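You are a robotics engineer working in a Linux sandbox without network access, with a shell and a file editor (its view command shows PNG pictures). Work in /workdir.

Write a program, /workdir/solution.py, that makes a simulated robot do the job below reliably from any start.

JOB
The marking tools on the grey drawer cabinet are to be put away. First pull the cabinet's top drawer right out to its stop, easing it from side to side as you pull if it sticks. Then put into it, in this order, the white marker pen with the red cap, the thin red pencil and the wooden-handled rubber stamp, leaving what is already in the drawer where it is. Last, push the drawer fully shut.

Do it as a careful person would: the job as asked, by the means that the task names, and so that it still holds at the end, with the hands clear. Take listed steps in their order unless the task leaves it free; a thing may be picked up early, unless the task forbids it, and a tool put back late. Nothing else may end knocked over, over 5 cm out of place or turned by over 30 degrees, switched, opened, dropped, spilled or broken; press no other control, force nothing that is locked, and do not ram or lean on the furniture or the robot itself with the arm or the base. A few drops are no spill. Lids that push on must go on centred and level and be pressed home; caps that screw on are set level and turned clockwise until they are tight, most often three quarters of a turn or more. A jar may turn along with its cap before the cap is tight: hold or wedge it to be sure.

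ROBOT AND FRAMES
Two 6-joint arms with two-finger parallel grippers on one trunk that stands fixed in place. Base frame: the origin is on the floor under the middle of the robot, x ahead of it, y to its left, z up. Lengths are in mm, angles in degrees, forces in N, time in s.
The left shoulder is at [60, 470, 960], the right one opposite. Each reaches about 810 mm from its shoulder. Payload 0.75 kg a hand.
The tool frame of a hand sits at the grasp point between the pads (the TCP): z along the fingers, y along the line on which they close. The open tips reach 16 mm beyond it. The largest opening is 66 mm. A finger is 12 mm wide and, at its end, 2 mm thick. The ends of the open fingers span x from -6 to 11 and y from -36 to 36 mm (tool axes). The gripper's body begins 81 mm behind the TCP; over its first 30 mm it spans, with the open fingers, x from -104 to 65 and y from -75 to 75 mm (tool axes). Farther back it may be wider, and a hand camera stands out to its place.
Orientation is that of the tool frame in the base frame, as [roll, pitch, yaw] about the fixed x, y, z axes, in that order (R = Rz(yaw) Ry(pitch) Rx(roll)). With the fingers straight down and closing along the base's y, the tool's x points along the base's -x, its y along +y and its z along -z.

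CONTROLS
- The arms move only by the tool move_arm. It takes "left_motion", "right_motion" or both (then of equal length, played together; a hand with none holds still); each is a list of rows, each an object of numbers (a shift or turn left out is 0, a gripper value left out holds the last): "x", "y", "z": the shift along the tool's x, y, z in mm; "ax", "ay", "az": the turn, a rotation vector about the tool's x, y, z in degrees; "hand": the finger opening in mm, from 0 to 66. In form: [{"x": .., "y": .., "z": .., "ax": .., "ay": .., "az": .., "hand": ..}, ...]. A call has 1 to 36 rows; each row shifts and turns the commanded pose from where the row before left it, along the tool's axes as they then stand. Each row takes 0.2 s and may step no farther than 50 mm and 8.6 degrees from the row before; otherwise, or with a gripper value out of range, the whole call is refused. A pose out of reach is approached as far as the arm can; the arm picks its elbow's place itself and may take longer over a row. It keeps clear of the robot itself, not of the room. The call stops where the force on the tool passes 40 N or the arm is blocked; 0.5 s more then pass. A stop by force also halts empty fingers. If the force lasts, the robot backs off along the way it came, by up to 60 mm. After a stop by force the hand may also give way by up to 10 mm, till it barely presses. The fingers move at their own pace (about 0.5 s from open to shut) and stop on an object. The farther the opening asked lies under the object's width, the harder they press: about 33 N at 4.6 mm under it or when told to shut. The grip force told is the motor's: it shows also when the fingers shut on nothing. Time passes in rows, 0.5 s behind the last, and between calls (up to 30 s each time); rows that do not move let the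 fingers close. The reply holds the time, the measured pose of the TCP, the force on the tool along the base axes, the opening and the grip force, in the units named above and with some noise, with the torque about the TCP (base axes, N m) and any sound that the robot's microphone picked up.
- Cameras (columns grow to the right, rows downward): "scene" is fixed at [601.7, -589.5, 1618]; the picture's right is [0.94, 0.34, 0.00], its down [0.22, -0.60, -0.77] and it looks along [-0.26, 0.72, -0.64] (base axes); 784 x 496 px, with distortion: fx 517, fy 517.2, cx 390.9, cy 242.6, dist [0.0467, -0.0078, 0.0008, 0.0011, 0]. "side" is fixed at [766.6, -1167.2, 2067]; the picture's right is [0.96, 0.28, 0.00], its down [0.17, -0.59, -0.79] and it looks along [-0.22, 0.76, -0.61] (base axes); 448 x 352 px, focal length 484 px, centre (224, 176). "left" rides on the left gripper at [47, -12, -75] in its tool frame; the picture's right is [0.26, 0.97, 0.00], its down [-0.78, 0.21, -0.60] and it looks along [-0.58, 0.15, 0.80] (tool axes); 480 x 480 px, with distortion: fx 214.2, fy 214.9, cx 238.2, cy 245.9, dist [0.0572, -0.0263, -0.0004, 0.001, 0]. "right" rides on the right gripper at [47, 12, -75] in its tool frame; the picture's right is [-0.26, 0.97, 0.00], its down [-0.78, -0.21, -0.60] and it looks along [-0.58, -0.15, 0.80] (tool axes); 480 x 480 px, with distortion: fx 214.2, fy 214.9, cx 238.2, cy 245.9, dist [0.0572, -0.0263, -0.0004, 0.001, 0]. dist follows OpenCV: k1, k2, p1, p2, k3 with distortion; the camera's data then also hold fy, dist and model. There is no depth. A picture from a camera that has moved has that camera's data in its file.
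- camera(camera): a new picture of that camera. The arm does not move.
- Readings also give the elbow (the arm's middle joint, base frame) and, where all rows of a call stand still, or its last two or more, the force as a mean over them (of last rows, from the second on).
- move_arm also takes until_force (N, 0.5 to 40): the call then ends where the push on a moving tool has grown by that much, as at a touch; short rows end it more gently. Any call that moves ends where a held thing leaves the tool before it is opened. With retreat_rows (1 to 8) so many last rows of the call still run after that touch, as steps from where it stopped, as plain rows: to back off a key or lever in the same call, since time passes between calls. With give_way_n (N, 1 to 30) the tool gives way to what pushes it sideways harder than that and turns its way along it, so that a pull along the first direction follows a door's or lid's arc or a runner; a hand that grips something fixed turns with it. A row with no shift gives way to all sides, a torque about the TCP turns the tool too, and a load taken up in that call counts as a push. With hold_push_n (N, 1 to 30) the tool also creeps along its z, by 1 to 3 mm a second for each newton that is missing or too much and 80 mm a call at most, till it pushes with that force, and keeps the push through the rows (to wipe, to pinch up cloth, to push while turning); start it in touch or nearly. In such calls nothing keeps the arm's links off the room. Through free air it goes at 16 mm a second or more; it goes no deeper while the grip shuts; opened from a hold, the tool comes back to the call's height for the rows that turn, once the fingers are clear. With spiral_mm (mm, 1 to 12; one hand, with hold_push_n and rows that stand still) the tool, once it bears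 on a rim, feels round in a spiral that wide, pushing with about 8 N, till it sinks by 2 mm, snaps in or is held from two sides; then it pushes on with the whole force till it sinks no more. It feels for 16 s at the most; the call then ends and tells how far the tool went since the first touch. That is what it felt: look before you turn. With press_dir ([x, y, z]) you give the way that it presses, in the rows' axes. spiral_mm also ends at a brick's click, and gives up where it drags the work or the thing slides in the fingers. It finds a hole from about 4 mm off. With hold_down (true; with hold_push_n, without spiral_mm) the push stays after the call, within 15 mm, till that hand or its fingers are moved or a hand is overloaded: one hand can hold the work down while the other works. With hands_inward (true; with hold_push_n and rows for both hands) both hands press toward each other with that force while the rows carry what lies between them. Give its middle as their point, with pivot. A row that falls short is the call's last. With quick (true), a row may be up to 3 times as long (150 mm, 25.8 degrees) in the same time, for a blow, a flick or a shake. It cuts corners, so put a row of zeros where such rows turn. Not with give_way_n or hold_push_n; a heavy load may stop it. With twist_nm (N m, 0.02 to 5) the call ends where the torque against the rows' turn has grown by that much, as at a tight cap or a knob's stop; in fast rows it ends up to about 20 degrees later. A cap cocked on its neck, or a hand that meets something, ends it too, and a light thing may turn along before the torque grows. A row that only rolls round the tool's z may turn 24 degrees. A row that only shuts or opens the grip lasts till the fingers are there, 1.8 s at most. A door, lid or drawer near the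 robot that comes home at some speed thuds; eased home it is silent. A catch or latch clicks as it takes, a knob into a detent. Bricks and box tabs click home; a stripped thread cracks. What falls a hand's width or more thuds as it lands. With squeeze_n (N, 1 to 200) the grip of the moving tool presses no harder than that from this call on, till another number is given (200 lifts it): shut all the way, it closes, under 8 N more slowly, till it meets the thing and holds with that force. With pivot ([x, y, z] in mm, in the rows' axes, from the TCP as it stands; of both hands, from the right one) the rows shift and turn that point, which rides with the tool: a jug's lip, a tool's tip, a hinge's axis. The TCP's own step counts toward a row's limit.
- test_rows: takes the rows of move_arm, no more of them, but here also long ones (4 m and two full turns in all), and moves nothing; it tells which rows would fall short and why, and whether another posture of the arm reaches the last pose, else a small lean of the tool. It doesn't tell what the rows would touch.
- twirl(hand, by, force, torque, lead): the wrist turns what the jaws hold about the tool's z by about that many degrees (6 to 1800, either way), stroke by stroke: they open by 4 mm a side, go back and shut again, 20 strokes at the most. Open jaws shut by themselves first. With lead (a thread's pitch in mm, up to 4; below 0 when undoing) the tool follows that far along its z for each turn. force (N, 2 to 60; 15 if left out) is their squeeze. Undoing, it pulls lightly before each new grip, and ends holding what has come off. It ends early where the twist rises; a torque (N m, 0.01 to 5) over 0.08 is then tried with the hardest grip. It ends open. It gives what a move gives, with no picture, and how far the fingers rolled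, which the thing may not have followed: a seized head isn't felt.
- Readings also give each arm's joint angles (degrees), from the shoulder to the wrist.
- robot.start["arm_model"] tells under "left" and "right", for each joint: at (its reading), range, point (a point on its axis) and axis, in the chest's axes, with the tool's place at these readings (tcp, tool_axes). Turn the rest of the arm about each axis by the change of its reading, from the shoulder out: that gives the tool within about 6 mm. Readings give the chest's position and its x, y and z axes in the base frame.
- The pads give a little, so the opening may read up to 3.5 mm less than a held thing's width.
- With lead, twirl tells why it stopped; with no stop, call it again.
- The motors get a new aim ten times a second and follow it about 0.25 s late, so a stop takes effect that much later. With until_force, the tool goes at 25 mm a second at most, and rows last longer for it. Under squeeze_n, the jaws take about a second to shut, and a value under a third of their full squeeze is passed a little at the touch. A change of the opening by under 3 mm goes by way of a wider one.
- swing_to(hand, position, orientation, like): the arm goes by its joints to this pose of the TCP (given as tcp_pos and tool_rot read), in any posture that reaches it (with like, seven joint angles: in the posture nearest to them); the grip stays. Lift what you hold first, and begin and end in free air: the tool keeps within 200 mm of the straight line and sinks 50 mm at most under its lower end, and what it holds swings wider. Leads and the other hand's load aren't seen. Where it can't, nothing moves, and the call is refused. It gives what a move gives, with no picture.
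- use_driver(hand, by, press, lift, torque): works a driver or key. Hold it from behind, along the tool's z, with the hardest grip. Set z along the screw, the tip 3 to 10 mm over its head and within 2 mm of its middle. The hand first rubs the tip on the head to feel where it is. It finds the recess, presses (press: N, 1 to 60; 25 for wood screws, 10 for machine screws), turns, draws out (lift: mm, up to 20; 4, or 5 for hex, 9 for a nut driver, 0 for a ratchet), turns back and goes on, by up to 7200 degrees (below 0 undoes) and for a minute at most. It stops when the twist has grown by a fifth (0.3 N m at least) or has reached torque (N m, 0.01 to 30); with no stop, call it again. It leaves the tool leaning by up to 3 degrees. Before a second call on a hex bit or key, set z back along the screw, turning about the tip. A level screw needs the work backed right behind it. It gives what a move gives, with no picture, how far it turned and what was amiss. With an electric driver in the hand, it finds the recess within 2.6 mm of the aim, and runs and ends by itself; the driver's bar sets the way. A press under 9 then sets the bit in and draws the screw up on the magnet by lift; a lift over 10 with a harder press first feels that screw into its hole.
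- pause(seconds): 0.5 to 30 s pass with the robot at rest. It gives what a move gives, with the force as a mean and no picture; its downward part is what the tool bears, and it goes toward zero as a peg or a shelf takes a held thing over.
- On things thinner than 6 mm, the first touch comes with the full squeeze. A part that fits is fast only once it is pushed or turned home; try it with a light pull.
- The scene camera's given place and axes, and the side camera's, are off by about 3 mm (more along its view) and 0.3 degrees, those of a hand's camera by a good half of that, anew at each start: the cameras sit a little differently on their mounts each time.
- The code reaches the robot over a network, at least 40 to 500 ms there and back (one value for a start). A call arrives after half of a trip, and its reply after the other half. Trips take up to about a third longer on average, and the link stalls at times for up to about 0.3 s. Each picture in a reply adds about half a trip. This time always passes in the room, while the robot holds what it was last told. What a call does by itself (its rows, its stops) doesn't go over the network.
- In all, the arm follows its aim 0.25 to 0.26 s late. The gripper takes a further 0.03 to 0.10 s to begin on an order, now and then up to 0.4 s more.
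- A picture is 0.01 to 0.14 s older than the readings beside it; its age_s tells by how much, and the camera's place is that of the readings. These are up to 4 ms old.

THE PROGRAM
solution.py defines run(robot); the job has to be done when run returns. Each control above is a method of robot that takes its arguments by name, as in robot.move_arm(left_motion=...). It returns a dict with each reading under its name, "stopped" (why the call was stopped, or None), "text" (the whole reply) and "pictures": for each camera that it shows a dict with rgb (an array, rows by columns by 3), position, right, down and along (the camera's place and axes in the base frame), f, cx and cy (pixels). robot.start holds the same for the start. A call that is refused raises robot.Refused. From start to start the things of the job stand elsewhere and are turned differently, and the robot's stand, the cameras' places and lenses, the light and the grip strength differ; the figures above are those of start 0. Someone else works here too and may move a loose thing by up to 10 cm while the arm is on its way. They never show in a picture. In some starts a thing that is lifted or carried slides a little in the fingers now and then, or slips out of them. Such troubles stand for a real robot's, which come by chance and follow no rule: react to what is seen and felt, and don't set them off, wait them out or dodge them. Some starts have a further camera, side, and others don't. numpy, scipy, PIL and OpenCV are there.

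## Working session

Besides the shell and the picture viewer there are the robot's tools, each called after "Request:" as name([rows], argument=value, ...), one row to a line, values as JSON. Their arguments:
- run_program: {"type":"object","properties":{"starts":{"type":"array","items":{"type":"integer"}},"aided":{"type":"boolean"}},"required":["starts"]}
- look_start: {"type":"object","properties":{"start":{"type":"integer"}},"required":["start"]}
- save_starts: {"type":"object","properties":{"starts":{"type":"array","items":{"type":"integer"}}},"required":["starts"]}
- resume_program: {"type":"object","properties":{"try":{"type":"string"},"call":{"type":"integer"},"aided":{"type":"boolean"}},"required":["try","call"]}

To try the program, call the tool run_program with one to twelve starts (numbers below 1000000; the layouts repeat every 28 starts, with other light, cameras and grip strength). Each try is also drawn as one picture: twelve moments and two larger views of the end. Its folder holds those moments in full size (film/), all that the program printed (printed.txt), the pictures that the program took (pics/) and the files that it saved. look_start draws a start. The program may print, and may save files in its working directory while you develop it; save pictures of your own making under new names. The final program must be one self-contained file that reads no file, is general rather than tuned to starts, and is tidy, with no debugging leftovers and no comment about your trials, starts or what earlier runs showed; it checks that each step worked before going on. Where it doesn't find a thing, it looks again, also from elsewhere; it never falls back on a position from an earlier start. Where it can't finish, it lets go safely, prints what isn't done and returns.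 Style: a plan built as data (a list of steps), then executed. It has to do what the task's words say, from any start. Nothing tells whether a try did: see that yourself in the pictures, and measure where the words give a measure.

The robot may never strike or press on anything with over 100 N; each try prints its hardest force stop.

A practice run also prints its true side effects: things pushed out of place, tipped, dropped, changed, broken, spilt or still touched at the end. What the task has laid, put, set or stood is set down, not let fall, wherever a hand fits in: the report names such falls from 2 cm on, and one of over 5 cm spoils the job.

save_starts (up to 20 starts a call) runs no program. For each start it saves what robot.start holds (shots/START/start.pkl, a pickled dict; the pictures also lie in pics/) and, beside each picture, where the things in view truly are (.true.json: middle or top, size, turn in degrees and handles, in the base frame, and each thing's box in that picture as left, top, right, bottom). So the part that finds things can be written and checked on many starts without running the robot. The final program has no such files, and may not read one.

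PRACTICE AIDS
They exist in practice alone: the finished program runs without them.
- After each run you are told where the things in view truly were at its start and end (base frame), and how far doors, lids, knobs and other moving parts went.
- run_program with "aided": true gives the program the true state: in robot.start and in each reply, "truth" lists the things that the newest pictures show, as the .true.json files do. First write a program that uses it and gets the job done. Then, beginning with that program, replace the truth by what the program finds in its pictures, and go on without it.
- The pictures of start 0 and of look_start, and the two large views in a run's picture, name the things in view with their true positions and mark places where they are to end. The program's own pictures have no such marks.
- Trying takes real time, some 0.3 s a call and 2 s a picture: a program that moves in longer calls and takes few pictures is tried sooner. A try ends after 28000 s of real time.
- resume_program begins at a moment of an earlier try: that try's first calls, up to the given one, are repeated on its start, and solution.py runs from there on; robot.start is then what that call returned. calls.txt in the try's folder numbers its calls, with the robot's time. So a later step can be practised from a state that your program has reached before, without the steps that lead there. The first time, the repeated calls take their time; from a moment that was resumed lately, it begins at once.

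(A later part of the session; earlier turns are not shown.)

```bash
cd /workdir; mkdir -p dev; cat > dev/summ.py <<'E'
import pickle, json, glob, numpy as np, cv2
for s in range(28):
    d=pickle.load(open(f'shots/{s}/start.pkl','rb'))
    th={}
    for f in glob.glob(f'shots/{s}/pics/*.true.json'):
        for t in json.load(open(f))['things']: th[t['name']]=t
    print('---',s,list(d['pictures']),'L',d['left_tcp_pos'],'R',d['right_tcp_pos'],'chest',d['chest position'], 'cam',d['pictures']['scene']['position'],d['pictures']['scene']['f'])
    for n,t in th.items():
        print('   ',n,{k:v for k,v in t.items() if k not in('name','box','moves','tilt')})
ims=[pickle.load(open(f'shots/{s}/start.pkl','rb'))['pictures']['scene']['rgb'] for s in range(28)]
for k in range(0,28,6):
    g=ims[k:k+6]
    while len(g)<6: g.append(np.zeros_like(g[0]))
    g=[cv2.putText(x.copy(),str(k+i),(10,30),0,1,(255,255,0),2) for i,x in enumerate(g)]
    m=np.vstack([np.hstack(g[i:i+2]) for i in (0,2,4)])
    cv2.imwrite(f'dev/m{k}.png',m[...,::-1])
E
python3 dev/summ.py
```

```text
--- 0 ['scene', 'right', 'left', 'side'] L [330.2, 257.0, 1120.1] R [286.3, -50.1, 1118.5] chest [-0.0, -0.0, 960.2] cam [ 601.7 -589.5 1618. ] 517.0
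    top decal cabinet drawer {'centre': [500.0, 317.0, 855.0], 'handles': [[500.0, 146.0, 874.0]], 'axis': [0.0, -1.0, 0.0], 'now': 0.0, 'shut_open': [0.0, 365.0]}
    marker pen {'centre': [541.0, 318.0, 959.0], 'size': [135.0, 20.0, 18.0], 'yaw': 25.0, 'foot_top_z': [950.0, 968.0]}
    pencil {'centre': [465.0, 440.0, 954.0], 'size': [172.0, 8.0, 8.0], 'yaw': 13.0, 'foot_top_z': [950.0, 958.0]}
    rubber stamp {'centre': [331.0, 412.0, 988.0], 'size': [60.0, 30.0, 77.0], 'yaw': 37.0, 'foot_top_z': [950.0, 1027.0]}
    tape dispenser {'centre': [602.0, 500.0, 986.0], 'size': [150.0, 58.0, 72.0], 'yaw': -90.0, 'foot_top_z': [950.0, 1022.0]}
    second decal cabinet drawer {'centre': [500.0, 317.0, 742.0], 'handles': [[500.0, 146.0, 760.0]], 'axis': [0.0, -1.0, 0.0], 'now': 0.0, 'shut_open': [0.0, 365.0]}
--- 1 ['scene', 'right', 'left', 'side'] L [299.8, 292.2, 1160.4] R [300.3, -470.1, 1158.6] chest [0.0, 0.1, 960.0] cam [-469.5  364.1 2082.7] 669.7
    top decal cabinet drawer {'centre': [500.0, 317.0, 855.0], 'handles': [[500.0, 146.0, 874.0]], 'axis': [0.0, -1.0, 0.0], 'now': 0.0, 'shut_open': [0.0, 365.0]}
    marker pen {'centre': [363.0, 216.0, 959.0], 'size': [135.0, 20.0, 18.0], 'yaw': -162.0, 'foot_top_z': [950.0, 968.0]}
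    pencil {'centre': [377.0, 487.0, 954.0], 'size': [172.0, 8.0, 8.0], 'yaw': -21.0, 'foot_top_z': [950.0, 958.0]}
    rubber stamp {'centre': [322.0, 392.0, 988.0], 'size': [60.0, 30.0, 77.0], 'yaw': 175.0, 'foot_top_z': [950.0, 1027.0]}
    measuring jug {'centre': [310.0, -760.0, 952.0], 'size': [173.0, 120.0, 145.0], 'yaw': -130.0, 'foot_top_z': [880.0, 1025.0], 'handles': [[258.0, -822.0, 960.0]]}
    kettle lid {'centre': [525.0, -777.0, 1095.0], 'handles': [[531.0, -761.0, 1118.0]], 'axis': [0.94, -0.34, 0.0], 'pivot': [505.0, -831.0, 1095.0], 'now': -0.0, 'shut_open': [0.0, 82.0]}
    kettle switch {'centre': [416.0, -792.0, 918.0], 'handles': [[411.0, -793.0, 922.0]], 'axis': [0.17, -0.99, 0.0], 'pivot': [455.0, -785.0, 918.0], 'now': 0.0, 'shut_open': [0.0, 14.0]}
    kettle {'centre': [515.0, -803.0, 994.0], 'size': [219.0, 156.0, 196.0], 'yaw': -110.0, 'foot_top_z': [896.0, 1092.0], 'handles': [[483.0, -891.0, 1009.0]]}
--- 2 ['scene', 'right', 'left', 'side'] L [327.3, 260.4, 1120.1] R [300.2, -470.1, 1158.6] chest [0.1, -0.0, 959.9] cam [-491.4  323.2 1531.3] 669.7
    top decal cabinet drawer {'centre': [500.0, 317.0, 855.0], 'handles': [[500.0, 146.0, 874.0]], 'axis': [0.0, -1.0, 0.0], 'now': 0.0, 'shut_open': [0.0, 365.0]}
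    marker pen {'centre': [446.0, 325.0, 959.0], 'size': [135.0, 20.0, 18.0], 'yaw': -120.0, 'foot_top_z': [950.0, 968.0]}
    pencil {'centre': [354.0, 265.0, 954.0], 'size': [172.0, 8.0, 8.0], 'yaw': 86.0, 'foot_top_z': [950.0, 958.0]}
    rubber stamp {'centre': [311.0, 240.0, 988.0], 'size': [60.0, 30.0, 77.0], 'yaw': 81.0, 'foot_top_z': [950.0, 1027.0]}
    measuring jug {'centre': [310.0, -760.0, 952.0], 'size': [173.0, 120.0, 145.0], 'yaw': -130.0, 'foot_top_z': [880.0, 1025.0], 'handles': [[258.0, -822.0, 960.0]]}
    kettle lid {'centre': [525.0, -777.0, 1095.0], 'handles': [[531.0, -761.0, 1118.0]], 'axis': [0.94, -0.34, 0.0], 'pivot': [505.0, -831.0, 1095.0], 'now': -0.0, 'shut_open': [0.0, 82.0]}
    tape dispenser {'centre': [596.0, 500.0, 986.0], 'size': [150.0, 58.0, 72.0], 'yaw': -90.0, 'foot_top_z': [950.0, 1022.0]}
    kettle switch {'centre': [416.0, -792.0, 918.0], 'handles': [[411.0, -793.0, 922.0]], 'axis': [0.17, -0.99, 0.0], 'pivot': [455.0, -785.0, 918.0], 'now': 0.0, 'shut_open': [0.0, 14.0]}
    second decal cabinet drawer {'centre': [500.0, 317.0, 742.0], 'handles': [[500.0, 146.0, 760.0]], 'axis': [0.0, -1.0, 0.0], 'now': 0.0, 'shut_open': [0.0, 365.0]}
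    kettle {'centre': [515.0, -803.0, 994.0], 'size': [219.0, 156.0, 196.0], 'yaw': -110.0, 'foot_top_z': [896.0, 1092.0], 'handles': [[483.0, -891.0, 1009.0]]}
--- 3 ['scene', 'right', 'left', 'side'] L [274.2, 316.7, 1155.2] R [300.3, -469.9, 1158.3] chest [-0.1, 0.0, 960.0] cam [ 781.8 -696.8 1587.6] 669.7
    top decal cabinet drawer {'centre': [500.0, 317.0, 855.0], 'handles': [[500.0, 146.0, 874.0]], 'axis': [0.0, -1.0, 0.0], 'now': 0.0, 'shut_open': [0.0, 365.0]}
    marker pen {'centre': [498.0, 274.0, 959.0], 'size': [135.0, 20.0, 18.0], 'yaw': -170.0, 'foot_top_z': [950.0, 968.0]}
    pencil {'centre': [390.0, 568.0, 954.0], 'size': [172.0, 8.0, 8.0], 'yaw': 65.0, 'foot_top_z': [950.0, 958.0]}
    rubber stamp {'centre': [331.0, 412.0, 988.0], 'size': [60.0, 30.0, 77.0], 'yaw': -139.0, 'foot_top_z': [950.0, 1027.0]}
    measuring jug {'centre': [310.0, -760.0, 952.0], 'size': [173.0, 120.0, 145.0], 'yaw': -130.0, 'foot_top_z': [880.0, 1025.0], 'handles': [[258.0, -822.0, 960.0]]}
    kettle lid {'centre': [525.0, -777.0, 1095.0], 'handles': [[531.0, -761.0, 1118.0]], 'axis': [0.94, -0.34, 0.0], 'pivot': [505.0, -831.0, 1095.0], 'now': -0.0, 'shut_open': [0.0, 82.0]}
    kettle switch {'centre': [416.0, -792.0, 918.0], 'handles': [[411.0, -793.0, 922.0]], 'axis': [0.17, -0.99, 0.0], 'pivot': [455.0, -785.0, 918.0], 'now': 0.0, 'shut_open': [0.0, 14.0]}
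    kettle {'centre': [515.0, -803.0, 994.0], 'size': [219.0, 156.0, 196.0], 'yaw': -110.0, 'foot_top_z': [896.0, 1092.0], 'handles': [[483.0, -891.0, 1009.0]]}
--- 4 ['scene', 'right', 'left', 'side'] L [349.2, 413.1, 1156.7] R [300.3, -469.7, 1158.7] chest [0.1, -0.2, 959.9] cam [ 847.1 -650.6 1603.3] 669.7
    top decal cabinet drawer {'centre': [450.0, 317.0, 855.0], 'handles': [[450.0, 146.0, 874.0]], 'axis': [0.0, -1.0, 0.0], 'now': 0.0, 'shut_open': [0.0, 365.0]}
    marker pen {'centre': [467.0, 416.0, 959.0], 'size': [135.0, 20.0, 18.0], 'yaw': 130.0, 'foot_top_z': [950.0, 968.0]}
    pencil {'centre': [389.0, 535.0, 954.0], 'size': [172.0, 8.0, 8.0], 'yaw': -149.0, 'foot_top_z': [950.0, 958.0]}
    rubber stamp {'centre': [301.0, 280.0, 988.0], 'size': [60.0, 30.0, 77.0], 'yaw': 124.0, 'foot_top_z': [950.0, 1027.0]}
    tape dispenser {'centre': [616.0, 500.0, 986.0], 'size': [150.0, 58.0, 72.0], 'yaw': -90.0, 'foot_top_z': [950.0, 1022.0]}
    measuring jug {'centre': [260.0, -760.0, 952.0], 'size': [173.0, 120.0, 145.0], 'yaw': -130.0, 'foot_top_z': [880.0, 1025.0], 'handles': [[208.0, -822.0, 960.0]]}
    kettle lid {'centre': [475.0, -777.0, 1095.0], 'handles': [[481.0, -761.0, 1118.0]], 'axis': [0.94, -0.34, 0.0], 'pivot': [455.0, -831.0, 1095.0], 'now': -0.0, 'shut_open': [0.0, 82.0]}
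    kettle switch {'centre': [366.0, -792.0, 918.0], 'handles': [[361.0, -793.0, 922.0]], 'axis': [0.17, -0.99, 0.0], 'pivot': [405.0, -785.0, 918.0], 'now': 0.0, 'shut_open': [0.0, 14.0]}
    kettle {'centre': [465.0, -803.0, 994.0], 'size': [219.0, 156.0, 196.0], 'yaw': -110.0, 'foot_top_z': [896.0, 1092.0], 'handles': [[433.0, -891.0, 1009.0]]}
    second decal cabinet drawer {'centre': [450.0, 317.0, 742.0], 'handles': [[450.0, 146.0, 760.0]], 'axis': [0.0, -1.0, 0.0], 'now': 0.0, 'shut_open': [0.0, 365.0]}
    kettle base {'centre': [476.0, -773.0, 891.0], 'size': [179.0, 179.0, 23.0], 'yaw': -110.0, 'foot_top_z': [880.0, 903.0]}
--- 5 ['scene', 'right', 'left', 'side'] L [305.2, 180.4, 1118.9] R [300.6, -470.1, 1158.1] chest [0.1, 0.1, 960.1] cam [ 480.1 -726.2 1713.1] 669.7
    top decal cabinet drawer {'centre': [500.0, 317.0, 855.0], 'handles': [[500.0, 146.0, 874.0]], 'axis': [0.0, -1.0, 0.0], 'now': 0.0, 'shut_open': [0.0, 365.0]}
    marker pen {'centre': [617.0, 266.0, 959.0], 'size': [135.0, 20.0, 18.0], 'yaw': -99.0, 'foot_top_z': [950.0, 968.0]}
    pencil {'centre': [515.0, 366.0, 954.0], 'size': [172.0, 8.0, 8.0], 'yaw': -2.0, 'foot_top_z': [950.0, 958.0]}
    rubber stamp {'centre': [439.0, 272.0, 988.0], 'size': [60.0, 30.0, 77.0], 'yaw': -163.0, 'foot_top_z': [950.0, 1027.0]}
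    measuring jug {'centre': [310.0, -760.0, 952.0], 'size': [173.0, 120.0, 145.0], 'yaw': -130.0, 'foot_top_z': [880.0, 1025.0], 'handles': [[258.0, -822.0, 960.0]]}
    kettle lid {'centre': [525.0, -777.0, 1095.0], 'handles': [[531.0, -761.0, 1118.0]], 'axis': [0.94, -0.34, 0.0], 'pivot': [505.0, -831.0, 1095.0], 'now': -0.0, 'shut_open': [0.0, 82.0]}
    kettle switch {'centre': [416.0, -792.0, 918.0], 'handles': [[411.0, -793.0, 922.0]], 'axis': [0.17, -0.99, 0.0], 'pivot': [455.0, -785.0, 918.0], 'now': 0.0, 'shut_open': [0.0, 14.0]}
    kettle {'centre': [515.0, -803.0, 994.0], 'size': [219.0, 156.0, 196.0], 'yaw': -110.0, 'foot_top_z': [896.0, 1092.0], 'handles': [[483.0, -891.0, 1009.0]]}
    second decal cabinet drawer {'centre': [500.0, 317.0, 742.0], 'handles': [[500.0, 146.0, 760.0]], 'axis': [0.0, -1.0, 0.0], 'now': 0.0, 'shut_open': [0.0, 365.0]}
--- 6 ['scene', 'right', 'left', 'side'] L [291.7, 202.2, 1151.2] R [286.2, -50.7, 1118.4] chest [-0.1, 0.2, 959.9] cam [ 669.4 -642.6 1523.7] 534.8
    top decal cabinet drawer {'centre': [550.0, 317.0, 855.0], 'handles': [[550.0, 146.0, 874.0]], 'axis': [0.0, -1.0, 0.0], 'now': 0.0, 'shut_open': [0.0, 365.0]}
    marker pen {'centre': [467.0, 408.0, 959.0], 'size': [135.0, 20.0, 18.0], 'yaw': -71.0, 'foot_top_z': [950.0, 968.0]}
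    pencil {'centre': [543.0, 387.0, 954.0], 'size': [172.0, 8.0, 8.0], 'yaw': -104.0, 'foot_top_z': [950.0, 958.0]}
    rubber stamp {'centre': [417.0, 266.0, 988.0], 'size': [60.0, 30.0, 77.0], 'yaw': -84.0, 'foot_top_z': [950.0, 1027.0]}
--- 7 ['scene', 'right', 'left', 'side'] L [289.9, 302.2, 1171.2] R [300.8, -470.1, 1157.8] chest [-0.1, 0.1, 960.2] cam [ 965.5 -628.  1622.7] 669.7
    top decal cabinet drawer {'centre': [500.0, 317.0, 855.0], 'handles': [[500.0, 146.0, 874.0]], 'axis': [0.0, -1.0, 0.0], 'now': 0.0, 'shut_open': [0.0, 365.0]}
    marker pen {'centre': [611.0, 264.0, 959.0], 'size': [135.0, 20.0, 18.0], 'yaw': -53.0, 'foot_top_z': [950.0, 968.0]}
    pencil {'centre': [349.0, 416.0, 954.0], 'size': [172.0, 8.0, 8.0], 'yaw': 47.0, 'foot_top_z': [950.0, 958.0]}
    rubber stamp {'centre': [458.0, 210.0, 988.0], 'size': [60.0, 30.0, 77.0], 'yaw': 50.0, 'foot_top_z': [950.0, 1027.0]}
    measuring jug {'centre': [310.0, -760.0, 952.0], 'size': [173.0, 120.0, 145.0], 'yaw': -130.0, 'foot_top_z': [880.0, 1025.0], 'handles': [[258.0, -822.0, 960.0]]}
    kettle lid {'centre': [525.0, -777.0, 1095.0], 'handles': [[531.0, -761.0, 1118.0]], 'axis': [0.94, -0.34, 0.0], 'pivot': [505.0, -831.0, 1095.0], 'now': -0.0, 'shut_open': [0.0, 82.0]}
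    kettle switch {'centre': [416.0, -792.0, 918.0], 'handles': [[411.0, -793.0, 922.0]], 'axis': [0.17, -0.99, 0.0], 'pivot': [455.0, -785.0, 918.0], 'now': 0.0, 'shut_open': [0.0, 14.0]}
    kettle {'centre': [515.0, -803.0, 994.0], 'size': [219.0, 156.0, 196.0], 'yaw': -110.0, 'foot_top_z': [896.0, 1092.0], 'handles': [[483.0, -891.0, 1009.0]]}
--- 8 ['scene', 'right', 'left', 'side'] L [328.3, 352.9, 1158.5] R [300.0, -470.3, 1158.1] chest [0.0, -0.2, 960.0] cam [1055.3 -867.5 1814.8] 669.7
    top decal cabinet drawer {'centre': [500.0, 317.0, 855.0], 'handles': [[500.0, 146.0, 874.0]], 'axis': [0.0, -1.0, 0.0], 'now': 0.0, 'shut_open': [0.0, 365.0]}
    marker pen {'centre': [536.0, 313.0, 959.0], 'size': [135.0, 20.0, 18.0], 'yaw': -154.0, 'foot_top_z': [950.0, 968.0]}
    pencil {'centre': [523.0, 473.0, 954.0], 'size': [172.0, 8.0, 8.0], 'yaw': 32.0, 'foot_top_z': [950.0, 958.0]}
    rubber stamp {'centre': [330.0, 238.0, 988.0], 'size': [60.0, 30.0, 77.0], 'yaw': -88.0, 'foot_top_z': [950.0, 1027.0]}
    measuring jug {'centre': [310.0, -760.0, 952.0], 'size': [173.0, 120.0, 145.0], 'yaw': -130.0, 'foot_top_z': [880.0, 1025.0], 'handles': [[258.0, -822.0, 960.0]]}
    kettle lid {'centre': [525.0, -777.0, 1095.0], 'handles': [[531.0, -761.0, 1118.0]], 'axis': [0.94, -0.34, 0.0], 'pivot': [505.0, -831.0, 1095.0], 'now': -0.0, 'shut_open': [0.0, 82.0]}
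    tape dispenser {'centre': [663.0, 500.0, 986.0], 'size': [150.0, 58.0, 72.0], 'yaw': -90.0, 'foot_top_z': [950.0, 1022.0]}
    kettle switch {'centre': [416.0, -792.0, 918.0], 'handles': [[411.0, -793.0, 922.0]], 'axis': [0.17, -0.99, 0.0], 'pivot': [455.0, -785.0, 918.0], 'now': 0.0, 'shut_open': [0.0, 14.0]}
    kettle {'centre': [515.0, -803.0, 994.0], 'size': [219.0, 156.0, 196.0], 'yaw': -110.0, 'foot_top_z': [896.0, 1092.0], 'handles': [[483.0, -891.0, 1009.0]]}
--- 9 ['scene', 'right', 'left', 'side'] L [293.2, 199.3, 1120.1] R [287.4, -41.3, 1118.9] chest [0.1, 0.1, 960.1] cam [ 382.8 -397.8 1799.4] 486.9
    top decal cabinet drawer {'centre': [600.0, 317.0, 855.0], 'handles': [[600.0, 146.0, 874.0]], 'axis': [0.0, -1.0, 0.0], 'now': 0.0, 'shut_open': [0.0, 365.0]}
    marker pen {'centre': [551.0, 283.0, 959.0], 'size': [135.0, 20.0, 18.0], 'yaw': 90.0, 'foot_top_z': [950.0, 968.0]}
    pencil {'centre': [444.0, 331.0, 954.0], 'size': [172.0, 8.0, 8.0], 'yaw': 38.0, 'foot_top_z': [950.0, 958.0]}
    rubber stamp {'centre': [443.0, 232.0, 988.0], 'size': [60.0, 30.0, 77.0], 'yaw': -34.0, 'foot_top_z': [950.0, 1027.0]}
--- 10 ['scene', 'right', 'left', 'side'] L [320.6, 268.8, 1120.3] R [300.5, -470.0, 1158.7] chest [-0.1, 0.0, 960.2] cam [ 311.5 -655.2 1777.5] 616.1
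    top decal cabinet drawer {'centre': [500.0, 317.0, 855.0], 'handles': [[500.0, 146.0, 874.0]], 'axis': [0.0, -1.0, 0.0], 'now': 0.0, 'shut_open': [0.0, 365.0]}
    marker pen {'centre': [594.0, 267.0, 959.0], 'size': [135.0, 20.0, 18.0], 'yaw': 30.0, 'foot_top_z': [950.0, 968.0]}
    pencil {'centre': [429.0, 528.0, 954.0], 'size': [172.0, 8.0, 8.0], 'yaw': 168.0, 'foot_top_z': [950.0, 958.0]}
    rubber stamp {'centre': [435.0, 238.0, 988.0], 'size': [60.0, 30.0, 77.0], 'yaw': -28.0, 'foot_top_z': [950.0, 1027.0]}
    measuring jug {'centre': [310.0, -760.0, 952.0], 'size': [173.0, 120.0, 145.0], 'yaw': -130.0, 'foot_top_z': [880.0, 1025.0], 'handles': [[258.0, -822.0, 960.0]]}
    kettle lid {'centre': [525.0, -777.0, 1095.0], 'handles': [[531.0, -761.0, 1118.0]], 'axis': [0.94, -0.34, 0.0], 'pivot': [505.0, -831.0, 1095.0], 'now': -0.0, 'shut_open': [0.0, 82.0]}
    kettle switch {'centre': [416.0, -792.0, 918.0], 'handles': [[411.0, -793.0, 922.0]], 'axis': [0.17, -0.99, 0.0], 'pivot': [455.0, -785.0, 918.0], 'now': 0.0, 'shut_open': [0.0, 14.0]}
    second decal cabinet drawer {'centre': [500.0, 317.0, 742.0], 'handles': [[500.0, 146.0, 760.0]], 'axis': [0.0, -1.0, 0.0], 'now': 0.0, 'shut_open': [0.0, 365.0]}
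    kettle {'centre': [515.0, -803.0, 994.0], 'size': [219.0, 156.0, 196.0], 'yaw': -110.0, 'foot_top_z': [896.0, 1092.0], 'handles': [[483.0, -891.0, 1009.0]]}
--- 11 ['scene', 'right', 'left', 'side'] L [323.7, 265.6, 1119.8] R [283.8, -59.3, 1118.1] chest [-0.2, -0.1, 959.9] cam [ 596.9 -587.1 1610.3] 557.9
    top decal cabinet drawer {'centre': [550.0, 317.0, 855.0], 'handles': [[550.0, 146.0, 874.0]], 'axis': [0.0, -1.0, 0.0], 'now': 0.0, 'shut_open': [0.0, 365.0]}
    marker pen {'centre': [590.0, 265.0, 959.0], 'size': [135.0, 20.0, 18.0], 'yaw': -60.0, 'foot_top_z': [950.0, 968.0]}
    pencil {'centre': [499.0, 353.0, 954.0], 'size': [172.0, 8.0, 8.0], 'yaw': 74.0, 'foot_top_z': [950.0, 958.0]}
< truncated lines 102-150 >
..., 'pivot': [505.0, -831.0, 1095.0], 'now': -0.0, 'shut_open': [0.0, 82.0]}
    kettle switch {'centre': [416.0, -792.0, 918.0], 'handles': [[411.0, -793.0, 922.0]], 'axis': [0.17, -0.99, 0.0], 'pivot': [455.0, -785.0, 918.0], 'now': 0.0, 'shut_open': [0.0, 14.0]}
    kettle {'centre': [515.0, -803.0, 994.0], 'size': [219.0, 156.0, 196.0], 'yaw': -110.0, 'foot_top_z': [896.0, 1092.0], 'handles': [[483.0, -891.0, 1009.0]]}
    second decal cabinet drawer {'centre': [500.0, 317.0, 742.0], 'handles': [[500.0, 146.0, 760.0]], 'axis': [0.0, -1.0, 0.0], 'now': 0.0, 'shut_open': [0.0, 365.0]}
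--- 17 ['scene', 'right', 'left', 'side'] L [66.0, 738.5, 1143.9] R [300.6, -470.0, 1158.5] chest [-0.0, 0.0, 959.9] cam [1239.9 -625.5 1925. ] 669.7
    top decal cabinet drawer {'centre': [341.0, 861.0, 855.0], 'handles': [[462.0, 740.0, 874.0]], 'axis': [0.71, -0.71, 0.0], 'now': 0.0, 'shut_open': [0.0, 365.0]}
    marker pen {'centre': [373.0, 882.0, 959.0], 'size': [135.0, 20.0, 18.0], 'yaw': 146.0, 'foot_top_z': [950.0, 968.0]}
    pencil {'centre': [124.0, 932.0, 954.0], 'size': [172.0, 8.0, 8.0], 'yaw': -158.0, 'foot_top_z': [950.0, 958.0]}
    rubber stamp {'centre': [272.0, 793.0, 988.0], 'size': [60.0, 30.0, 77.0], 'yaw': -105.0, 'foot_top_z': [950.0, 1027.0]}
--- 18 ['scene', 'right', 'left', 'side'] L [315.3, 275.4, 1120.3] R [286.4, -48.9, 1118.6] chest [0.1, 0.0, 959.9] cam [ 815.  -401.5 1718.3] 658.7
    top decal cabinet drawer {'centre': [450.0, 317.0, 855.0], 'handles': [[450.0, 146.0, 874.0]], 'axis': [0.0, -1.0, 0.0], 'now': 0.0, 'shut_open': [0.0, 365.0]}
    marker pen {'centre': [558.0, 241.0, 959.0], 'size': [135.0, 20.0, 18.0], 'yaw': 94.0, 'foot_top_z': [950.0, 968.0]}
    pencil {'centre': [373.0, 273.0, 954.0], 'size': [172.0, 8.0, 8.0], 'yaw': 1.0, 'foot_top_z': [950.0, 958.0]}
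    rubber stamp {'centre': [418.0, 324.0, 988.0], 'size': [60.0, 30.0, 77.0], 'yaw': -79.0, 'foot_top_z': [950.0, 1027.0]}
    second decal cabinet drawer {'centre': [450.0, 317.0, 742.0], 'handles': [[450.0, 146.0, 760.0]], 'axis': [0.0, -1.0, 0.0], 'now': 0.0, 'shut_open': [0.0, 365.0]}
    tape dispenser {'centre': [632.0, 500.0, 986.0], 'size': [150.0, 58.0, 72.0], 'yaw': -90.0, 'foot_top_z': [950.0, 1022.0]}
--- 19 ['scene', 'right', 'left', 'side'] L [375.0, 468.2, 1143.5] R [300.3, -469.8, 1158.3] chest [-0.0, -0.2, 960.1] cam [ 583.2 -695.7 1710.2] 577.5
    top decal cabinet drawer {'centre': [450.0, 317.0, 855.0], 'handles': [[450.0, 146.0, 874.0]], 'axis': [0.0, -1.0, 0.0], 'now': 0.0, 'shut_open': [0.0, 365.0]}
    marker pen {'centre': [518.0, 380.0, 959.0], 'size': [135.0, 20.0, 18.0], 'yaw': 9.0, 'foot_top_z': [950.0, 968.0]}
    pencil {'centre': [479.0, 491.0, 954.0], 'size': [172.0, 8.0, 8.0], 'yaw': -7.0, 'foot_top_z': [950.0, 958.0]}
    rubber stamp {'centre': [312.0, 223.0, 988.0], 'size': [60.0, 30.0, 77.0], 'yaw': -132.0, 'foot_top_z': [950.0, 1027.0]}
    tape dispenser {'centre': [634.0, 500.0, 986.0], 'size': [150.0, 58.0, 72.0], 'yaw': -90.0, 'foot_top_z': [950.0, 1022.0]}
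    measuring jug {'centre': [260.0, -760.0, 952.0], 'size': [173.0, 120.0, 145.0], 'yaw': -130.0, 'foot_top_z': [880.0, 1025.0], 'handles': [[208.0, -822.0, 960.0]]}
    kettle lid {'centre': [475.0, -777.0, 1095.0], 'handles': [[481.0, -761.0, 1118.0]], 'axis': [0.94, -0.34, 0.0], 'pivot': [455.0, -831.0, 1095.0], 'now': -0.0, 'shut_open': [0.0, 82.0]}
    kettle switch {'centre': [366.0, -792.0, 918.0], 'handles': [[361.0, -793.0, 922.0]], 'axis': [0.17, -0.99, 0.0], 'pivot': [405.0, -785.0, 918.0], 'now': 0.0, 'shut_open': [0.0, 14.0]}
    kettle {'centre': [465.0, -803.0, 994.0], 'size': [219.0, 156.0, 196.0], 'yaw': -110.0, 'foot_top_z': [896.0, 1092.0], 'handles': [[433.0, -891.0, 1009.0]]}
    second decal cabinet drawer {'centre': [450.0, 317.0, 742.0], 'handles': [[450.0, 146.0, 760.0]], 'axis': [0.0, -1.0, 0.0], 'now': 0.0, 'shut_open': [0.0, 365.0]}
    kettle base {'centre': [476.0, -773.0, 891.0], 'size': [179.0, 179.0, 23.0], 'yaw': -110.0, 'foot_top_z': [880.0, 903.0]}
--- 20 ['scene', 'right', 'left', 'side'] L [346.5, 354.3, 1120.4] R [300.5, -470.0, 1158.1] chest [0.1, 0.1, 960.0] cam [ 527.7 -697.2 1723.9] 566.6
    top decal cabinet drawer {'centre': [450.0, 317.0, 855.0], 'handles': [[450.0, 146.0, 874.0]], 'axis': [0.0, -1.0, 0.0], 'now': 0.0, 'shut_open': [0.0, 365.0]}
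    marker pen {'centre': [402.0, 221.0, 959.0], 'size': [135.0, 20.0, 18.0], 'yaw': -13.0, 'foot_top_z': [950.0, 968.0]}
    pencil {'centre': [404.0, 498.0, 954.0], 'size': [172.0, 8.0, 8.0], 'yaw': -63.0, 'foot_top_z': [950.0, 958.0]}
    rubber stamp {'centre': [307.0, 441.0, 988.0], 'size': [60.0, 30.0, 77.0], 'yaw': -171.0, 'foot_top_z': [950.0, 1027.0]}
    tape dispenser {'centre': [580.0, 541.0, 986.0], 'size': [150.0, 58.0, 72.0], 'yaw': -90.0, 'foot_top_z': [950.0, 1022.0]}
    measuring jug {'centre': [260.0, -760.0, 952.0], 'size': [173.0, 120.0, 145.0], 'yaw': -130.0, 'foot_top_z': [880.0, 1025.0], 'handles': [[208.0, -822.0, 960.0]]}
    kettle lid {'centre': [475.0, -777.0, 1095.0], 'handles': [[481.0, -761.0, 1118.0]], 'axis': [0.94, -0.34, 0.0], 'pivot': [455.0, -831.0, 1095.0], 'now': -0.0, 'shut_open': [0.0, 82.0]}
    second decal cabinet drawer {'centre': [450.0, 317.0, 742.0], 'handles': [[450.0, 146.0, 760.0]], 'axis': [0.0, -1.0, 0.0], 'now': 0.0, 'shut_open': [0.0, 365.0]}
    kettle switch {'centre': [366.0, -792.0, 918.0], 'handles': [[361.0, -793.0, 922.0]], 'axis': [0.17, -0.99, 0.0], 'pivot': [405.0, -785.0, 918.0], 'now': 0.0, 'shut_open': [0.0, 14.0]}
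    kettle {'centre': [465.0, -803.0, 994.0], 'size': [219.0, 156.0, 196.0], 'yaw': -110.0, 'foot_top_z': [896.0, 1092.0], 'handles': [[433.0, -891.0, 1009.0]]}
    kettle base {'centre': [476.0, -773.0, 891.0], 'size': [179.0, 179.0, 23.0], 'yaw': -110.0, 'foot_top_z': [880.0, 903.0]}
--- 21 ['scene', 'right', 'left', 'side'] L [296.1, 368.9, 1198.1] R [300.4, -470.1, 1158.3] chest [0.0, 0.1, 960.1] cam [1185.8 -836.8 1733.3] 669.7
    top decal cabinet drawer {'centre': [500.0, 317.0, 855.0], 'handles': [[500.0, 146.0, 874.0]], 'axis': [0.0, -1.0, 0.0], 'now': 0.0, 'shut_open': [0.0, 365.0]}
    marker pen {'centre': [499.0, 350.0, 959.0], 'size': [135.0, 20.0, 18.0], 'yaw': -134.0, 'foot_top_z': [950.0, 968.0]}
    pencil {'centre': [375.0, 522.0, 954.0], 'size': [172.0, 8.0, 8.0], 'yaw': -139.0, 'foot_top_z': [950.0, 958.0]}
    rubber stamp {'centre': [340.0, 411.0, 988.0], 'size': [60.0, 30.0, 77.0], 'yaw': 72.0, 'foot_top_z': [950.0, 1027.0]}
    measuring jug {'centre': [310.0, -760.0, 952.0], 'size': [173.0, 120.0, 145.0], 'yaw': -130.0, 'foot_top_z': [880.0, 1025.0], 'handles': [[258.0, -822.0, 960.0]]}
    kettle lid {'centre': [525.0, -777.0, 1095.0], 'handles': [[531.0, -761.0, 1118.0]], 'axis': [0.94, -0.34, 0.0], 'pivot': [505.0, -831.0, 1095.0], 'now': -0.0, 'shut_open': [0.0, 82.0]}
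    kettle switch {'centre': [416.0, -792.0, 918.0], 'handles': [[411.0, -793.0, 922.0]], 'axis': [0.17, -0.99, 0.0], 'pivot': [455.0, -785.0, 918.0], 'now': 0.0, 'shut_open': [0.0, 14.0]}
    kettle {'centre': [515.0, -803.0, 994.0], 'size': [219.0, 156.0, 196.0], 'yaw': -110.0, 'foot_top_z': [896.0, 1092.0], 'handles': [[483.0, -891.0, 1009.0]]}
    tape dispenser {'centre': [654.0, 500.0, 986.0], 'size': [150.0, 58.0, 72.0], 'yaw': -90.0, 'foot_top_z': [950.0, 1022.0]}
--- 22 ['scene', 'right', 'left', 'side'] L [300.5, 187.9, 1153.8] R [285.0, -56.8, 1118.2] chest [-0.1, 0.1, 960.0] cam [ 478.7 -672.9 1499.2] 584.4
    top decal cabinet drawer {'centre': [500.0, 317.0, 855.0], 'handles': [[500.0, 146.0, 874.0]], 'axis': [0.0, -1.0, 0.0], 'now': 0.0, 'shut_open': [0.0, 365.0]}
    marker pen {'centre': [538.0, 224.0, 959.0], 'size': [135.0, 20.0, 18.0], 'yaw': -16.0, 'foot_top_z': [950.0, 968.0]}
    pencil {'centre': [498.0, 358.0, 954.0], 'size': [172.0, 8.0, 8.0], 'yaw': -164.0, 'foot_top_z': [950.0, 958.0]}
    rubber stamp {'centre': [407.0, 254.0, 988.0], 'size': [60.0, 30.0, 77.0], 'yaw': -139.0, 'foot_top_z': [950.0, 1027.0]}
--- 23 ['scene', 'right', 'left', 'side'] L [289.1, 302.9, 1180.3] R [300.4, -470.3, 1158.5] chest [-0.1, 0.0, 960.0] cam [ 452.5 -752.8 1642.8] 639.0
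    top decal cabinet drawer {'centre': [500.0, 317.0, 855.0], 'handles': [[500.0, 146.0, 874.0]], 'axis': [0.0, -1.0, 0.0], 'now': 0.0, 'shut_open': [0.0, 365.0]}
    marker pen {'centre': [591.0, 340.0, 959.0], 'size': [135.0, 20.0, 18.0], 'yaw': -95.0, 'foot_top_z': [950.0, 968.0]}
    pencil {'centre': [454.0, 555.0, 954.0], 'size': [172.0, 8.0, 8.0], 'yaw': -82.0, 'foot_top_z': [950.0, 958.0]}
    rubber stamp {'centre': [403.0, 335.0, 988.0], 'size': [60.0, 30.0, 77.0], 'yaw': 80.0, 'foot_top_z': [950.0, 1027.0]}
    measuring jug {'centre': [310.0, -760.0, 952.0], 'size': [173.0, 120.0, 145.0], 'yaw': -130.0, 'foot_top_z': [880.0, 1025.0], 'handles': [[258.0, -822.0, 960.0]]}
    kettle lid {'centre': [525.0, -777.0, 1095.0], 'handles': [[531.0, -761.0, 1118.0]], 'axis': [0.94, -0.34, 0.0], 'pivot': [505.0, -831.0, 1095.0], 'now': -0.0, 'shut_open': [0.0, 82.0]}
    kettle switch {'centre': [416.0, -792.0, 918.0], 'handles': [[411.0, -793.0, 922.0]], 'axis': [0.17, -0.99, 0.0], 'pivot': [455.0, -785.0, 918.0], 'now': 0.0, 'shut_open': [0.0, 14.0]}
    kettle {'centre': [515.0, -803.0, 994.0], 'size': [219.0, 156.0, 196.0], 'yaw': -110.0, 'foot_top_z': [896.0, 1092.0], 'handles': [[483.0, -891.0, 1009.0]]}
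--- 24 ['scene', 'right', 'left', 'side'] L [309.3, 282.2, 1151.8] R [300.4, -470.6, 1158.8] chest [0.1, 0.1, 960.1] cam [ 910.9 -631.3 1614.4] 669.7
    top decal cabinet drawer {'centre': [500.0, 317.0, 855.0], 'handles': [[500.0, 146.0, 874.0]], 'axis': [0.0, -1.0, 0.0], 'now': 0.0, 'shut_open': [0.0, 365.0]}
    marker pen {'centre': [469.0, 275.0, 959.0], 'size': [135.0, 20.0, 18.0], 'yaw': -70.0, 'foot_top_z': [950.0, 968.0]}
    pencil {'centre': [395.0, 522.0, 954.0], 'size': [172.0, 8.0, 8.0], 'yaw': -178.0, 'foot_top_z': [950.0, 958.0]}
    rubber stamp {'centre': [357.0, 247.0, 988.0], 'size': [60.0, 30.0, 77.0], 'yaw': 174.0, 'foot_top_z': [950.0, 1027.0]}
    measuring jug {'centre': [310.0, -760.0, 952.0], 'size': [173.0, 120.0, 145.0], 'yaw': -130.0, 'foot_top_z': [880.0, 1025.0], 'handles': [[258.0, -822.0, 960.0]]}
    kettle lid {'centre': [525.0, -777.0, 1095.0], 'handles': [[531.0, -761.0, 1118.0]], 'axis': [0.94, -0.34, 0.0], 'pivot': [505.0, -831.0, 1095.0], 'now': -0.0, 'shut_open': [0.0, 82.0]}
    tape dispenser {'centre': [598.0, 500.0, 986.0], 'size': [150.0, 58.0, 72.0], 'yaw': -90.0, 'foot_top_z': [950.0, 1022.0]}
    kettle switch {'centre': [416.0, -792.0, 918.0], 'handles': [[411.0, -793.0, 922.0]], 'axis': [0.17, -0.99, 0.0], 'pivot': [455.0, -785.0, 918.0], 'now': 0.0, 'shut_open': [0.0, 14.0]}
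    kettle {'centre': [515.0, -803.0, 994.0], 'size': [219.0, 156.0, 196.0], 'yaw': -110.0, 'foot_top_z': [896.0, 1092.0], 'handles': [[483.0, -891.0, 1009.0]]}
--- 25 ['scene', 'right', 'left', 'side'] L [277.5, 312.9, 1167.7] R [301.0, -470.2, 1158.1] chest [-0.0, -0.1, 959.9] cam [  365.  -1006.3  1903.3] 669.7
    top decal cabinet drawer {'centre': [500.0, 317.0, 855.0], 'handles': [[500.0, 146.0, 874.0]], 'axis': [0.0, -1.0, 0.0], 'now': 0.0, 'shut_open': [0.0, 365.0]}
    marker pen {'centre': [556.0, 299.0, 959.0], 'size': [135.0, 20.0, 18.0], 'yaw': 84.0, 'foot_top_z': [950.0, 968.0]}
    pencil {'centre': [391.0, 542.0, 954.0], 'size': [172.0, 8.0, 8.0], 'yaw': -136.0, 'foot_top_z': [950.0, 958.0]}
    rubber stamp {'centre': [312.0, 221.0, 988.0], 'size': [60.0, 30.0, 77.0], 'yaw': 127.0, 'foot_top_z': [950.0, 1027.0]}
    measuring jug {'centre': [310.0, -760.0, 952.0], 'size': [173.0, 120.0, 145.0], 'yaw': -130.0, 'foot_top_z': [880.0, 1025.0], 'handles': [[258.0, -822.0, 960.0]]}
    kettle lid {'centre': [525.0, -777.0, 1095.0], 'handles': [[531.0, -761.0, 1118.0]], 'axis': [0.94, -0.34, 0.0], 'pivot': [505.0, -831.0, 1095.0], 'now': -0.0, 'shut_open': [0.0, 82.0]}
    kettle {'centre': [515.0, -803.0, 994.0], 'size': [219.0, 156.0, 196.0], 'yaw': -110.0, 'foot_top_z': [896.0, 1092.0], 'handles': [[483.0, -891.0, 1009.0]]}
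--- 26 ['scene', 'right', 'left', 'side'] L [294.2, 298.1, 1155.6] R [300.9, -469.5, 1158.2] chest [-0.1, 0.0, 960.0] cam [ 859.1 -616.1 1692.6] 669.7
    top decal cabinet drawer {'centre': [500.0, 317.0, 855.0], 'handles': [[500.0, 146.0, 874.0]], 'axis': [0.0, -1.0, 0.0], 'now': 0.0, 'shut_open': [0.0, 365.0]}
    marker pen {'centre': [570.0, 246.0, 959.0], 'size': [135.0, 20.0, 18.0], 'yaw': 50.0, 'foot_top_z': [950.0, 968.0]}
    pencil {'centre': [397.0, 420.0, 954.0], 'size': [172.0, 8.0, 8.0], 'yaw': -139.0, 'foot_top_z': [950.0, 958.0]}
    rubber stamp {'centre': [397.0, 211.0, 988.0], 'size': [60.0, 30.0, 77.0], 'yaw': 118.0, 'foot_top_z': [950.0, 1027.0]}
    measuring jug {'centre': [310.0, -760.0, 952.0], 'size': [173.0, 120.0, 145.0], 'yaw': -130.0, 'foot_top_z': [880.0, 1025.0], 'handles': [[258.0, -822.0, 960.0]]}
    kettle lid {'centre': [525.0, -777.0, 1095.0], 'handles': [[531.0, -761.0, 1118.0]], 'axis': [0.94, -0.34, 0.0], 'pivot': [505.0, -831.0, 1095.0], 'now': -0.0, 'shut_open': [0.0, 82.0]}
    kettle switch {'centre': [416.0, -792.0, 918.0], 'handles': [[411.0, -793.0, 922.0]], 'axis': [0.17, -0.99, 0.0], 'pivot': [455.0, -785.0, 918.0], 'now': 0.0, 'shut_open': [0.0, 14.0]}
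    kettle {'centre': [515.0, -803.0, 994.0], 'size': [219.0, 156.0, 196.0], 'yaw': -110.0, 'foot_top_z': [896.0, 1092.0], 'handles': [[483.0, -891.0, 1009.0]]}
--- 27 ['scene', 'right', 'left', 'side'] L [270.6, 228.3, 1155.9] R [300.4, -470.6, 1158.6] chest [0.1, 0.1, 960.0] cam [  537.2 -1006.6  1910.6] 669.7
    top decal cabinet drawer {'centre': [500.0, 317.0, 855.0], 'handles': [[500.0, 146.0, 874.0]], 'axis': [0.0, -1.0, 0.0], 'now': 0.0, 'shut_open': [0.0, 365.0]}
    marker pen {'centre': [573.0, 298.0, 959.0], 'size': [135.0, 20.0, 18.0], 'yaw': 16.0, 'foot_top_z': [950.0, 968.0]}
    pencil {'centre': [485.0, 509.0, 954.0], 'size': [172.0, 8.0, 8.0], 'yaw': -124.0, 'foot_top_z': [950.0, 958.0]}
    rubber stamp {'centre': [371.0, 226.0, 988.0], 'size': [60.0, 30.0, 77.0], 'yaw': 79.0, 'foot_top_z': [950.0, 1027.0]}
    measuring jug {'centre': [310.0, -760.0, 952.0], 'size': [173.0, 120.0, 145.0], 'yaw': -130.0, 'foot_top_z': [880.0, 1025.0], 'handles': [[258.0, -822.0, 960.0]]}
    kettle lid {'centre': [525.0, -777.0, 1095.0], 'handles': [[531.0, -761.0, 1118.0]], 'axis': [0.94, -0.34, 0.0], 'pivot': [505.0, -831.0, 1095.0], 'now': -0.0, 'shut_open': [0.0, 82.0]}
    kettle switch {'centre': [416.0, -792.0, 918.0], 'handles': [[411.0, -793.0, 922.0]], 'axis': [0.17, -0.99, 0.0], 'pivot': [455.0, -785.0, 918.0], 'now': 0.0, 'shut_open': [0.0, 14.0]}
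    kettle {'centre': [515.0, -803.0, 994.0], 'size': [219.0, 156.0, 196.0], 'yaw': -110.0, 'foot_top_z': [896.0, 1092.0], 'handles': [[483.0, -891.0, 1009.0]]}
```

```bash
cd /workdir; cat > dev/summ2.py <<'E'
import pickle, json, glob, numpy as np, cv2,sys
for s in map(int,sys.argv[1:]):
    d=pickle.load(open(f'shots/{s}/start.pkl','rb'))
    th={}
    for f in glob.glob(f'shots/{s}/pics/*.true.json'):
        for t in json.load(open(f))['things']: th[t['name']]=t
    o=f"{s:2d} {len(d['pictures'])} L{np.round(d['left_tcp_pos']).astype(int)} yaw{d['left_tool_rot'][2]:.0f} R{np.round(d['right_tcp_pos']).astype(int)} cam{np.round(d['pictures']['scene']['position']).astype(int)}"
    t=th.get('top decal cabinet drawer')
    if t: o+=f" H{t['handles'][0][:2]} ax{t['axis'][:2]} {t['now']}"
    for n in ['marker pen','pencil','rubber stamp','tape dispenser']:
        if n in th: o+=f" {n[:3]}{[int(x) for x in th[n]['centre'][:2]]}/{th[n]['yaw']:.0f}"
    print(o, [n for n in th if 'kettle' not in n and 'drawer' not in n and n not in ['marker pen','pencil','rubber stamp','tape dispenser','measuring jug']])
E
python3 dev/summ2.py $(seq 0 27)
```

```text
 0 4 L[ 330  257 1120] yaw180 R[ 286  -50 1118] cam[ 602 -590 1618] H[500.0, 146.0] ax[0.0, -1.0] 0.0 mar[541, 318]/25 pen[465, 440]/13 rub[331, 412]/37 tap[602, 500]/-90 []
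 1 4 L[ 300  292 1160] yaw180 R[ 300 -470 1159] cam[-470  364 2083] H[500.0, 146.0] ax[0.0, -1.0] 0.0 mar[363, 216]/-162 pen[377, 487]/-21 rub[322, 392]/175 []
 2 4 L[ 327  260 1120] yaw-180 R[ 300 -470 1159] cam[-491  323 1531] H[500.0, 146.0] ax[0.0, -1.0] 0.0 mar[446, 325]/-120 pen[354, 265]/86 rub[311, 240]/81 tap[596, 500]/-90 []
 3 4 L[ 274  317 1155] yaw-180 R[ 300 -470 1158] cam[ 782 -697 1588] H[500.0, 146.0] ax[0.0, -1.0] 0.0 mar[498, 274]/-170 pen[390, 568]/65 rub[331, 412]/-139 []
 4 4 L[ 349  413 1157] yaw180 R[ 300 -470 1159] cam[ 847 -651 1603] H[450.0, 146.0] ax[0.0, -1.0] 0.0 mar[467, 416]/130 pen[389, 535]/-149 rub[301, 280]/124 tap[616, 500]/-90 []
 5 4 L[ 305  180 1119] yaw180 R[ 301 -470 1158] cam[ 480 -726 1713] H[500.0, 146.0] ax[0.0, -1.0] 0.0 mar[617, 266]/-99 pen[515, 366]/-2 rub[439, 272]/-163 []
 6 4 L[ 292  202 1151] yaw-180 R[ 286  -51 1118] cam[ 669 -643 1524] H[550.0, 146.0] ax[0.0, -1.0] 0.0 mar[467, 408]/-71 pen[543, 387]/-104 rub[417, 266]/-84 []
 7 4 L[ 290  302 1171] yaw180 R[ 301 -470 1158] cam[ 966 -628 1623] H[500.0, 146.0] ax[0.0, -1.0] 0.0 mar[611, 264]/-53 pen[349, 416]/47 rub[458, 210]/50 []
 8 4 L[ 328  353 1158] yaw-180 R[ 300 -470 1158] cam[1055 -868 1815] H[500.0, 146.0] ax[0.0, -1.0] 0.0 mar[536, 313]/-154 pen[523, 473]/32 rub[330, 238]/-88 tap[663, 500]/-90 []
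 9 4 L[ 293  199 1120] yaw-180 R[ 287  -41 1119] cam[ 383 -398 1799] H[600.0, 146.0] ax[0.0, -1.0] 0.0 mar[551, 283]/90 pen[444, 331]/38 rub[443, 232]/-34 []
10 4 L[ 321  269 1120] yaw-180 R[ 300 -470 1159] cam[ 312 -655 1778] H[500.0, 146.0] ax[0.0, -1.0] 0.0 mar[594, 267]/30 pen[429, 528]/168 rub[435, 238]/-28 []
11 4 L[ 324  266 1120] yaw180 R[ 284  -59 1118] cam[ 597 -587 1610] H[550.0, 146.0] ax[0.0, -1.0] 0.0 mar[590, 265]/-60 pen[499, 353]/74 rub[408, 257]/-154 []
12 4 L[ 348  351 1153] yaw180 R[ 300 -470 1159] cam[ 564 -741 1657] H[450.0, 146.0] ax[0.0, -1.0] 0.0 mar[507, 251]/-83 pen[307, 490]/-147 rub[318, 314]/160 tap[580, 548]/-90 []
13 4 L[ 342  403 1152] yaw180 R[ 301 -470 1158] cam[ 265 -544 1879] H[450.0, 146.0] ax[0.0, -1.0] 0.0 mar[485, 277]/-116 pen[320, 458]/-50 rub[264, 207]/-21 tap[580, 468]/-90 []
14 4 L[ 378  342 1120] yaw180 R[ 287  -46 1118] cam[ 790 -884 1742] H[500.0, 146.0] ax[0.0, -1.0] 0.0 mar[559, 257]/164 pen[381, 340]/-136 rub[412, 213]/6 tap[688, 500]/-90 []
15 4 L[ 302  291 1161] yaw-180 R[ 300 -470 1158] cam[ 693 -694 1678] H[500.0, 146.0] ax[0.0, -1.0] 0.0 mar[515, 253]/-51 pen[463, 523]/144 rub[370, 251]/-45 []
16 4 L[ 288  206 1120] yaw180 R[ 300 -470 1158] cam[ 589 -735 1708] H[500.0, 146.0] ax[0.0, -1.0] 0.0 mar[556, 244]/15 pen[541, 505]/83 rub[453, 387]/-1 []
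17 4 L[  66  738 1144] yaw-180 R[ 301 -470 1158] cam[1240 -626 1925] H[462.0, 740.0] ax[0.71, -0.71] 0.0 mar[373, 882]/146 pen[124, 932]/-158 rub[272, 793]/-105 []
18 4 L[ 315  275 1120] yaw180 R[ 286  -49 1119] cam[ 815 -402 1718] H[450.0, 146.0] ax[0.0, -1.0] 0.0 mar[558, 241]/94 pen[373, 273]/1 rub[418, 324]/-79 tap[632, 500]/-90 []
19 4 L[ 375  468 1144] yaw-180 R[ 300 -470 1158] cam[ 583 -696 1710] H[450.0, 146.0] ax[0.0, -1.0] 0.0 mar[518, 380]/9 pen[479, 491]/-7 rub[312, 223]/-132 tap[634, 500]/-90 []
20 4 L[ 346  354 1120] yaw-180 R[ 300 -470 1158] cam[ 528 -697 1724] H[450.0, 146.0] ax[0.0, -1.0] 0.0 mar[402, 221]/-13 pen[404, 498]/-63 rub[307, 441]/-171 tap[580, 541]/-90 []
21 4 L[ 296  369 1198] yaw180 R[ 300 -470 1158] cam[1186 -837 1733] H[500.0, 146.0] ax[0.0, -1.0] 0.0 mar[499, 350]/-134 pen[375, 522]/-139 rub[340, 411]/72 tap[654, 500]/-90 []
22 4 L[ 300  188 1154] yaw180 R[ 285  -57 1118] cam[ 479 -673 1499] H[500.0, 146.0] ax[0.0, -1.0] 0.0 mar[538, 224]/-16 pen[498, 358]/-164 rub[407, 254]/-139 []
23 4 L[ 289  303 1180] yaw180 R[ 300 -470 1158] cam[ 452 -753 1643] H[500.0, 146.0] ax[0.0, -1.0] 0.0 mar[591, 340]/-95 pen[454, 555]/-82 rub[403, 335]/80 []
24 4 L[ 309  282 1152] yaw-180 R[ 300 -471 1159] cam[ 911 -631 1614] H[500.0, 146.0] ax[0.0, -1.0] 0.0 mar[469, 275]/-70 pen[395, 522]/-178 rub[357, 247]/174 tap[598, 500]/-90 []
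25 4 L[ 278  313 1168] yaw180 R[ 301 -470 1158] cam[  365 -1006  1903] H[500.0, 146.0] ax[0.0, -1.0] 0.0 mar[556, 299]/84 pen[391, 542]/-136 rub[312, 221]/127 []
26 4 L[ 294  298 1156] yaw180 R[ 301 -470 1158] cam[ 859 -616 1693] H[500.0, 146.0] ax[0.0, -1.0] 0.0 mar[570, 246]/50 pen[397, 420]/-139 rub[397, 211]/118 []
27 4 L[ 271  228 1156] yaw180 R[ 300 -471 1159] cam[  537 -1007  1911] H[500.0, 146.0] ax[0.0, -1.0] 0.0 mar[573, 298]/16 pen[485, 509]/-124 rub[371, 226]/79 []
```

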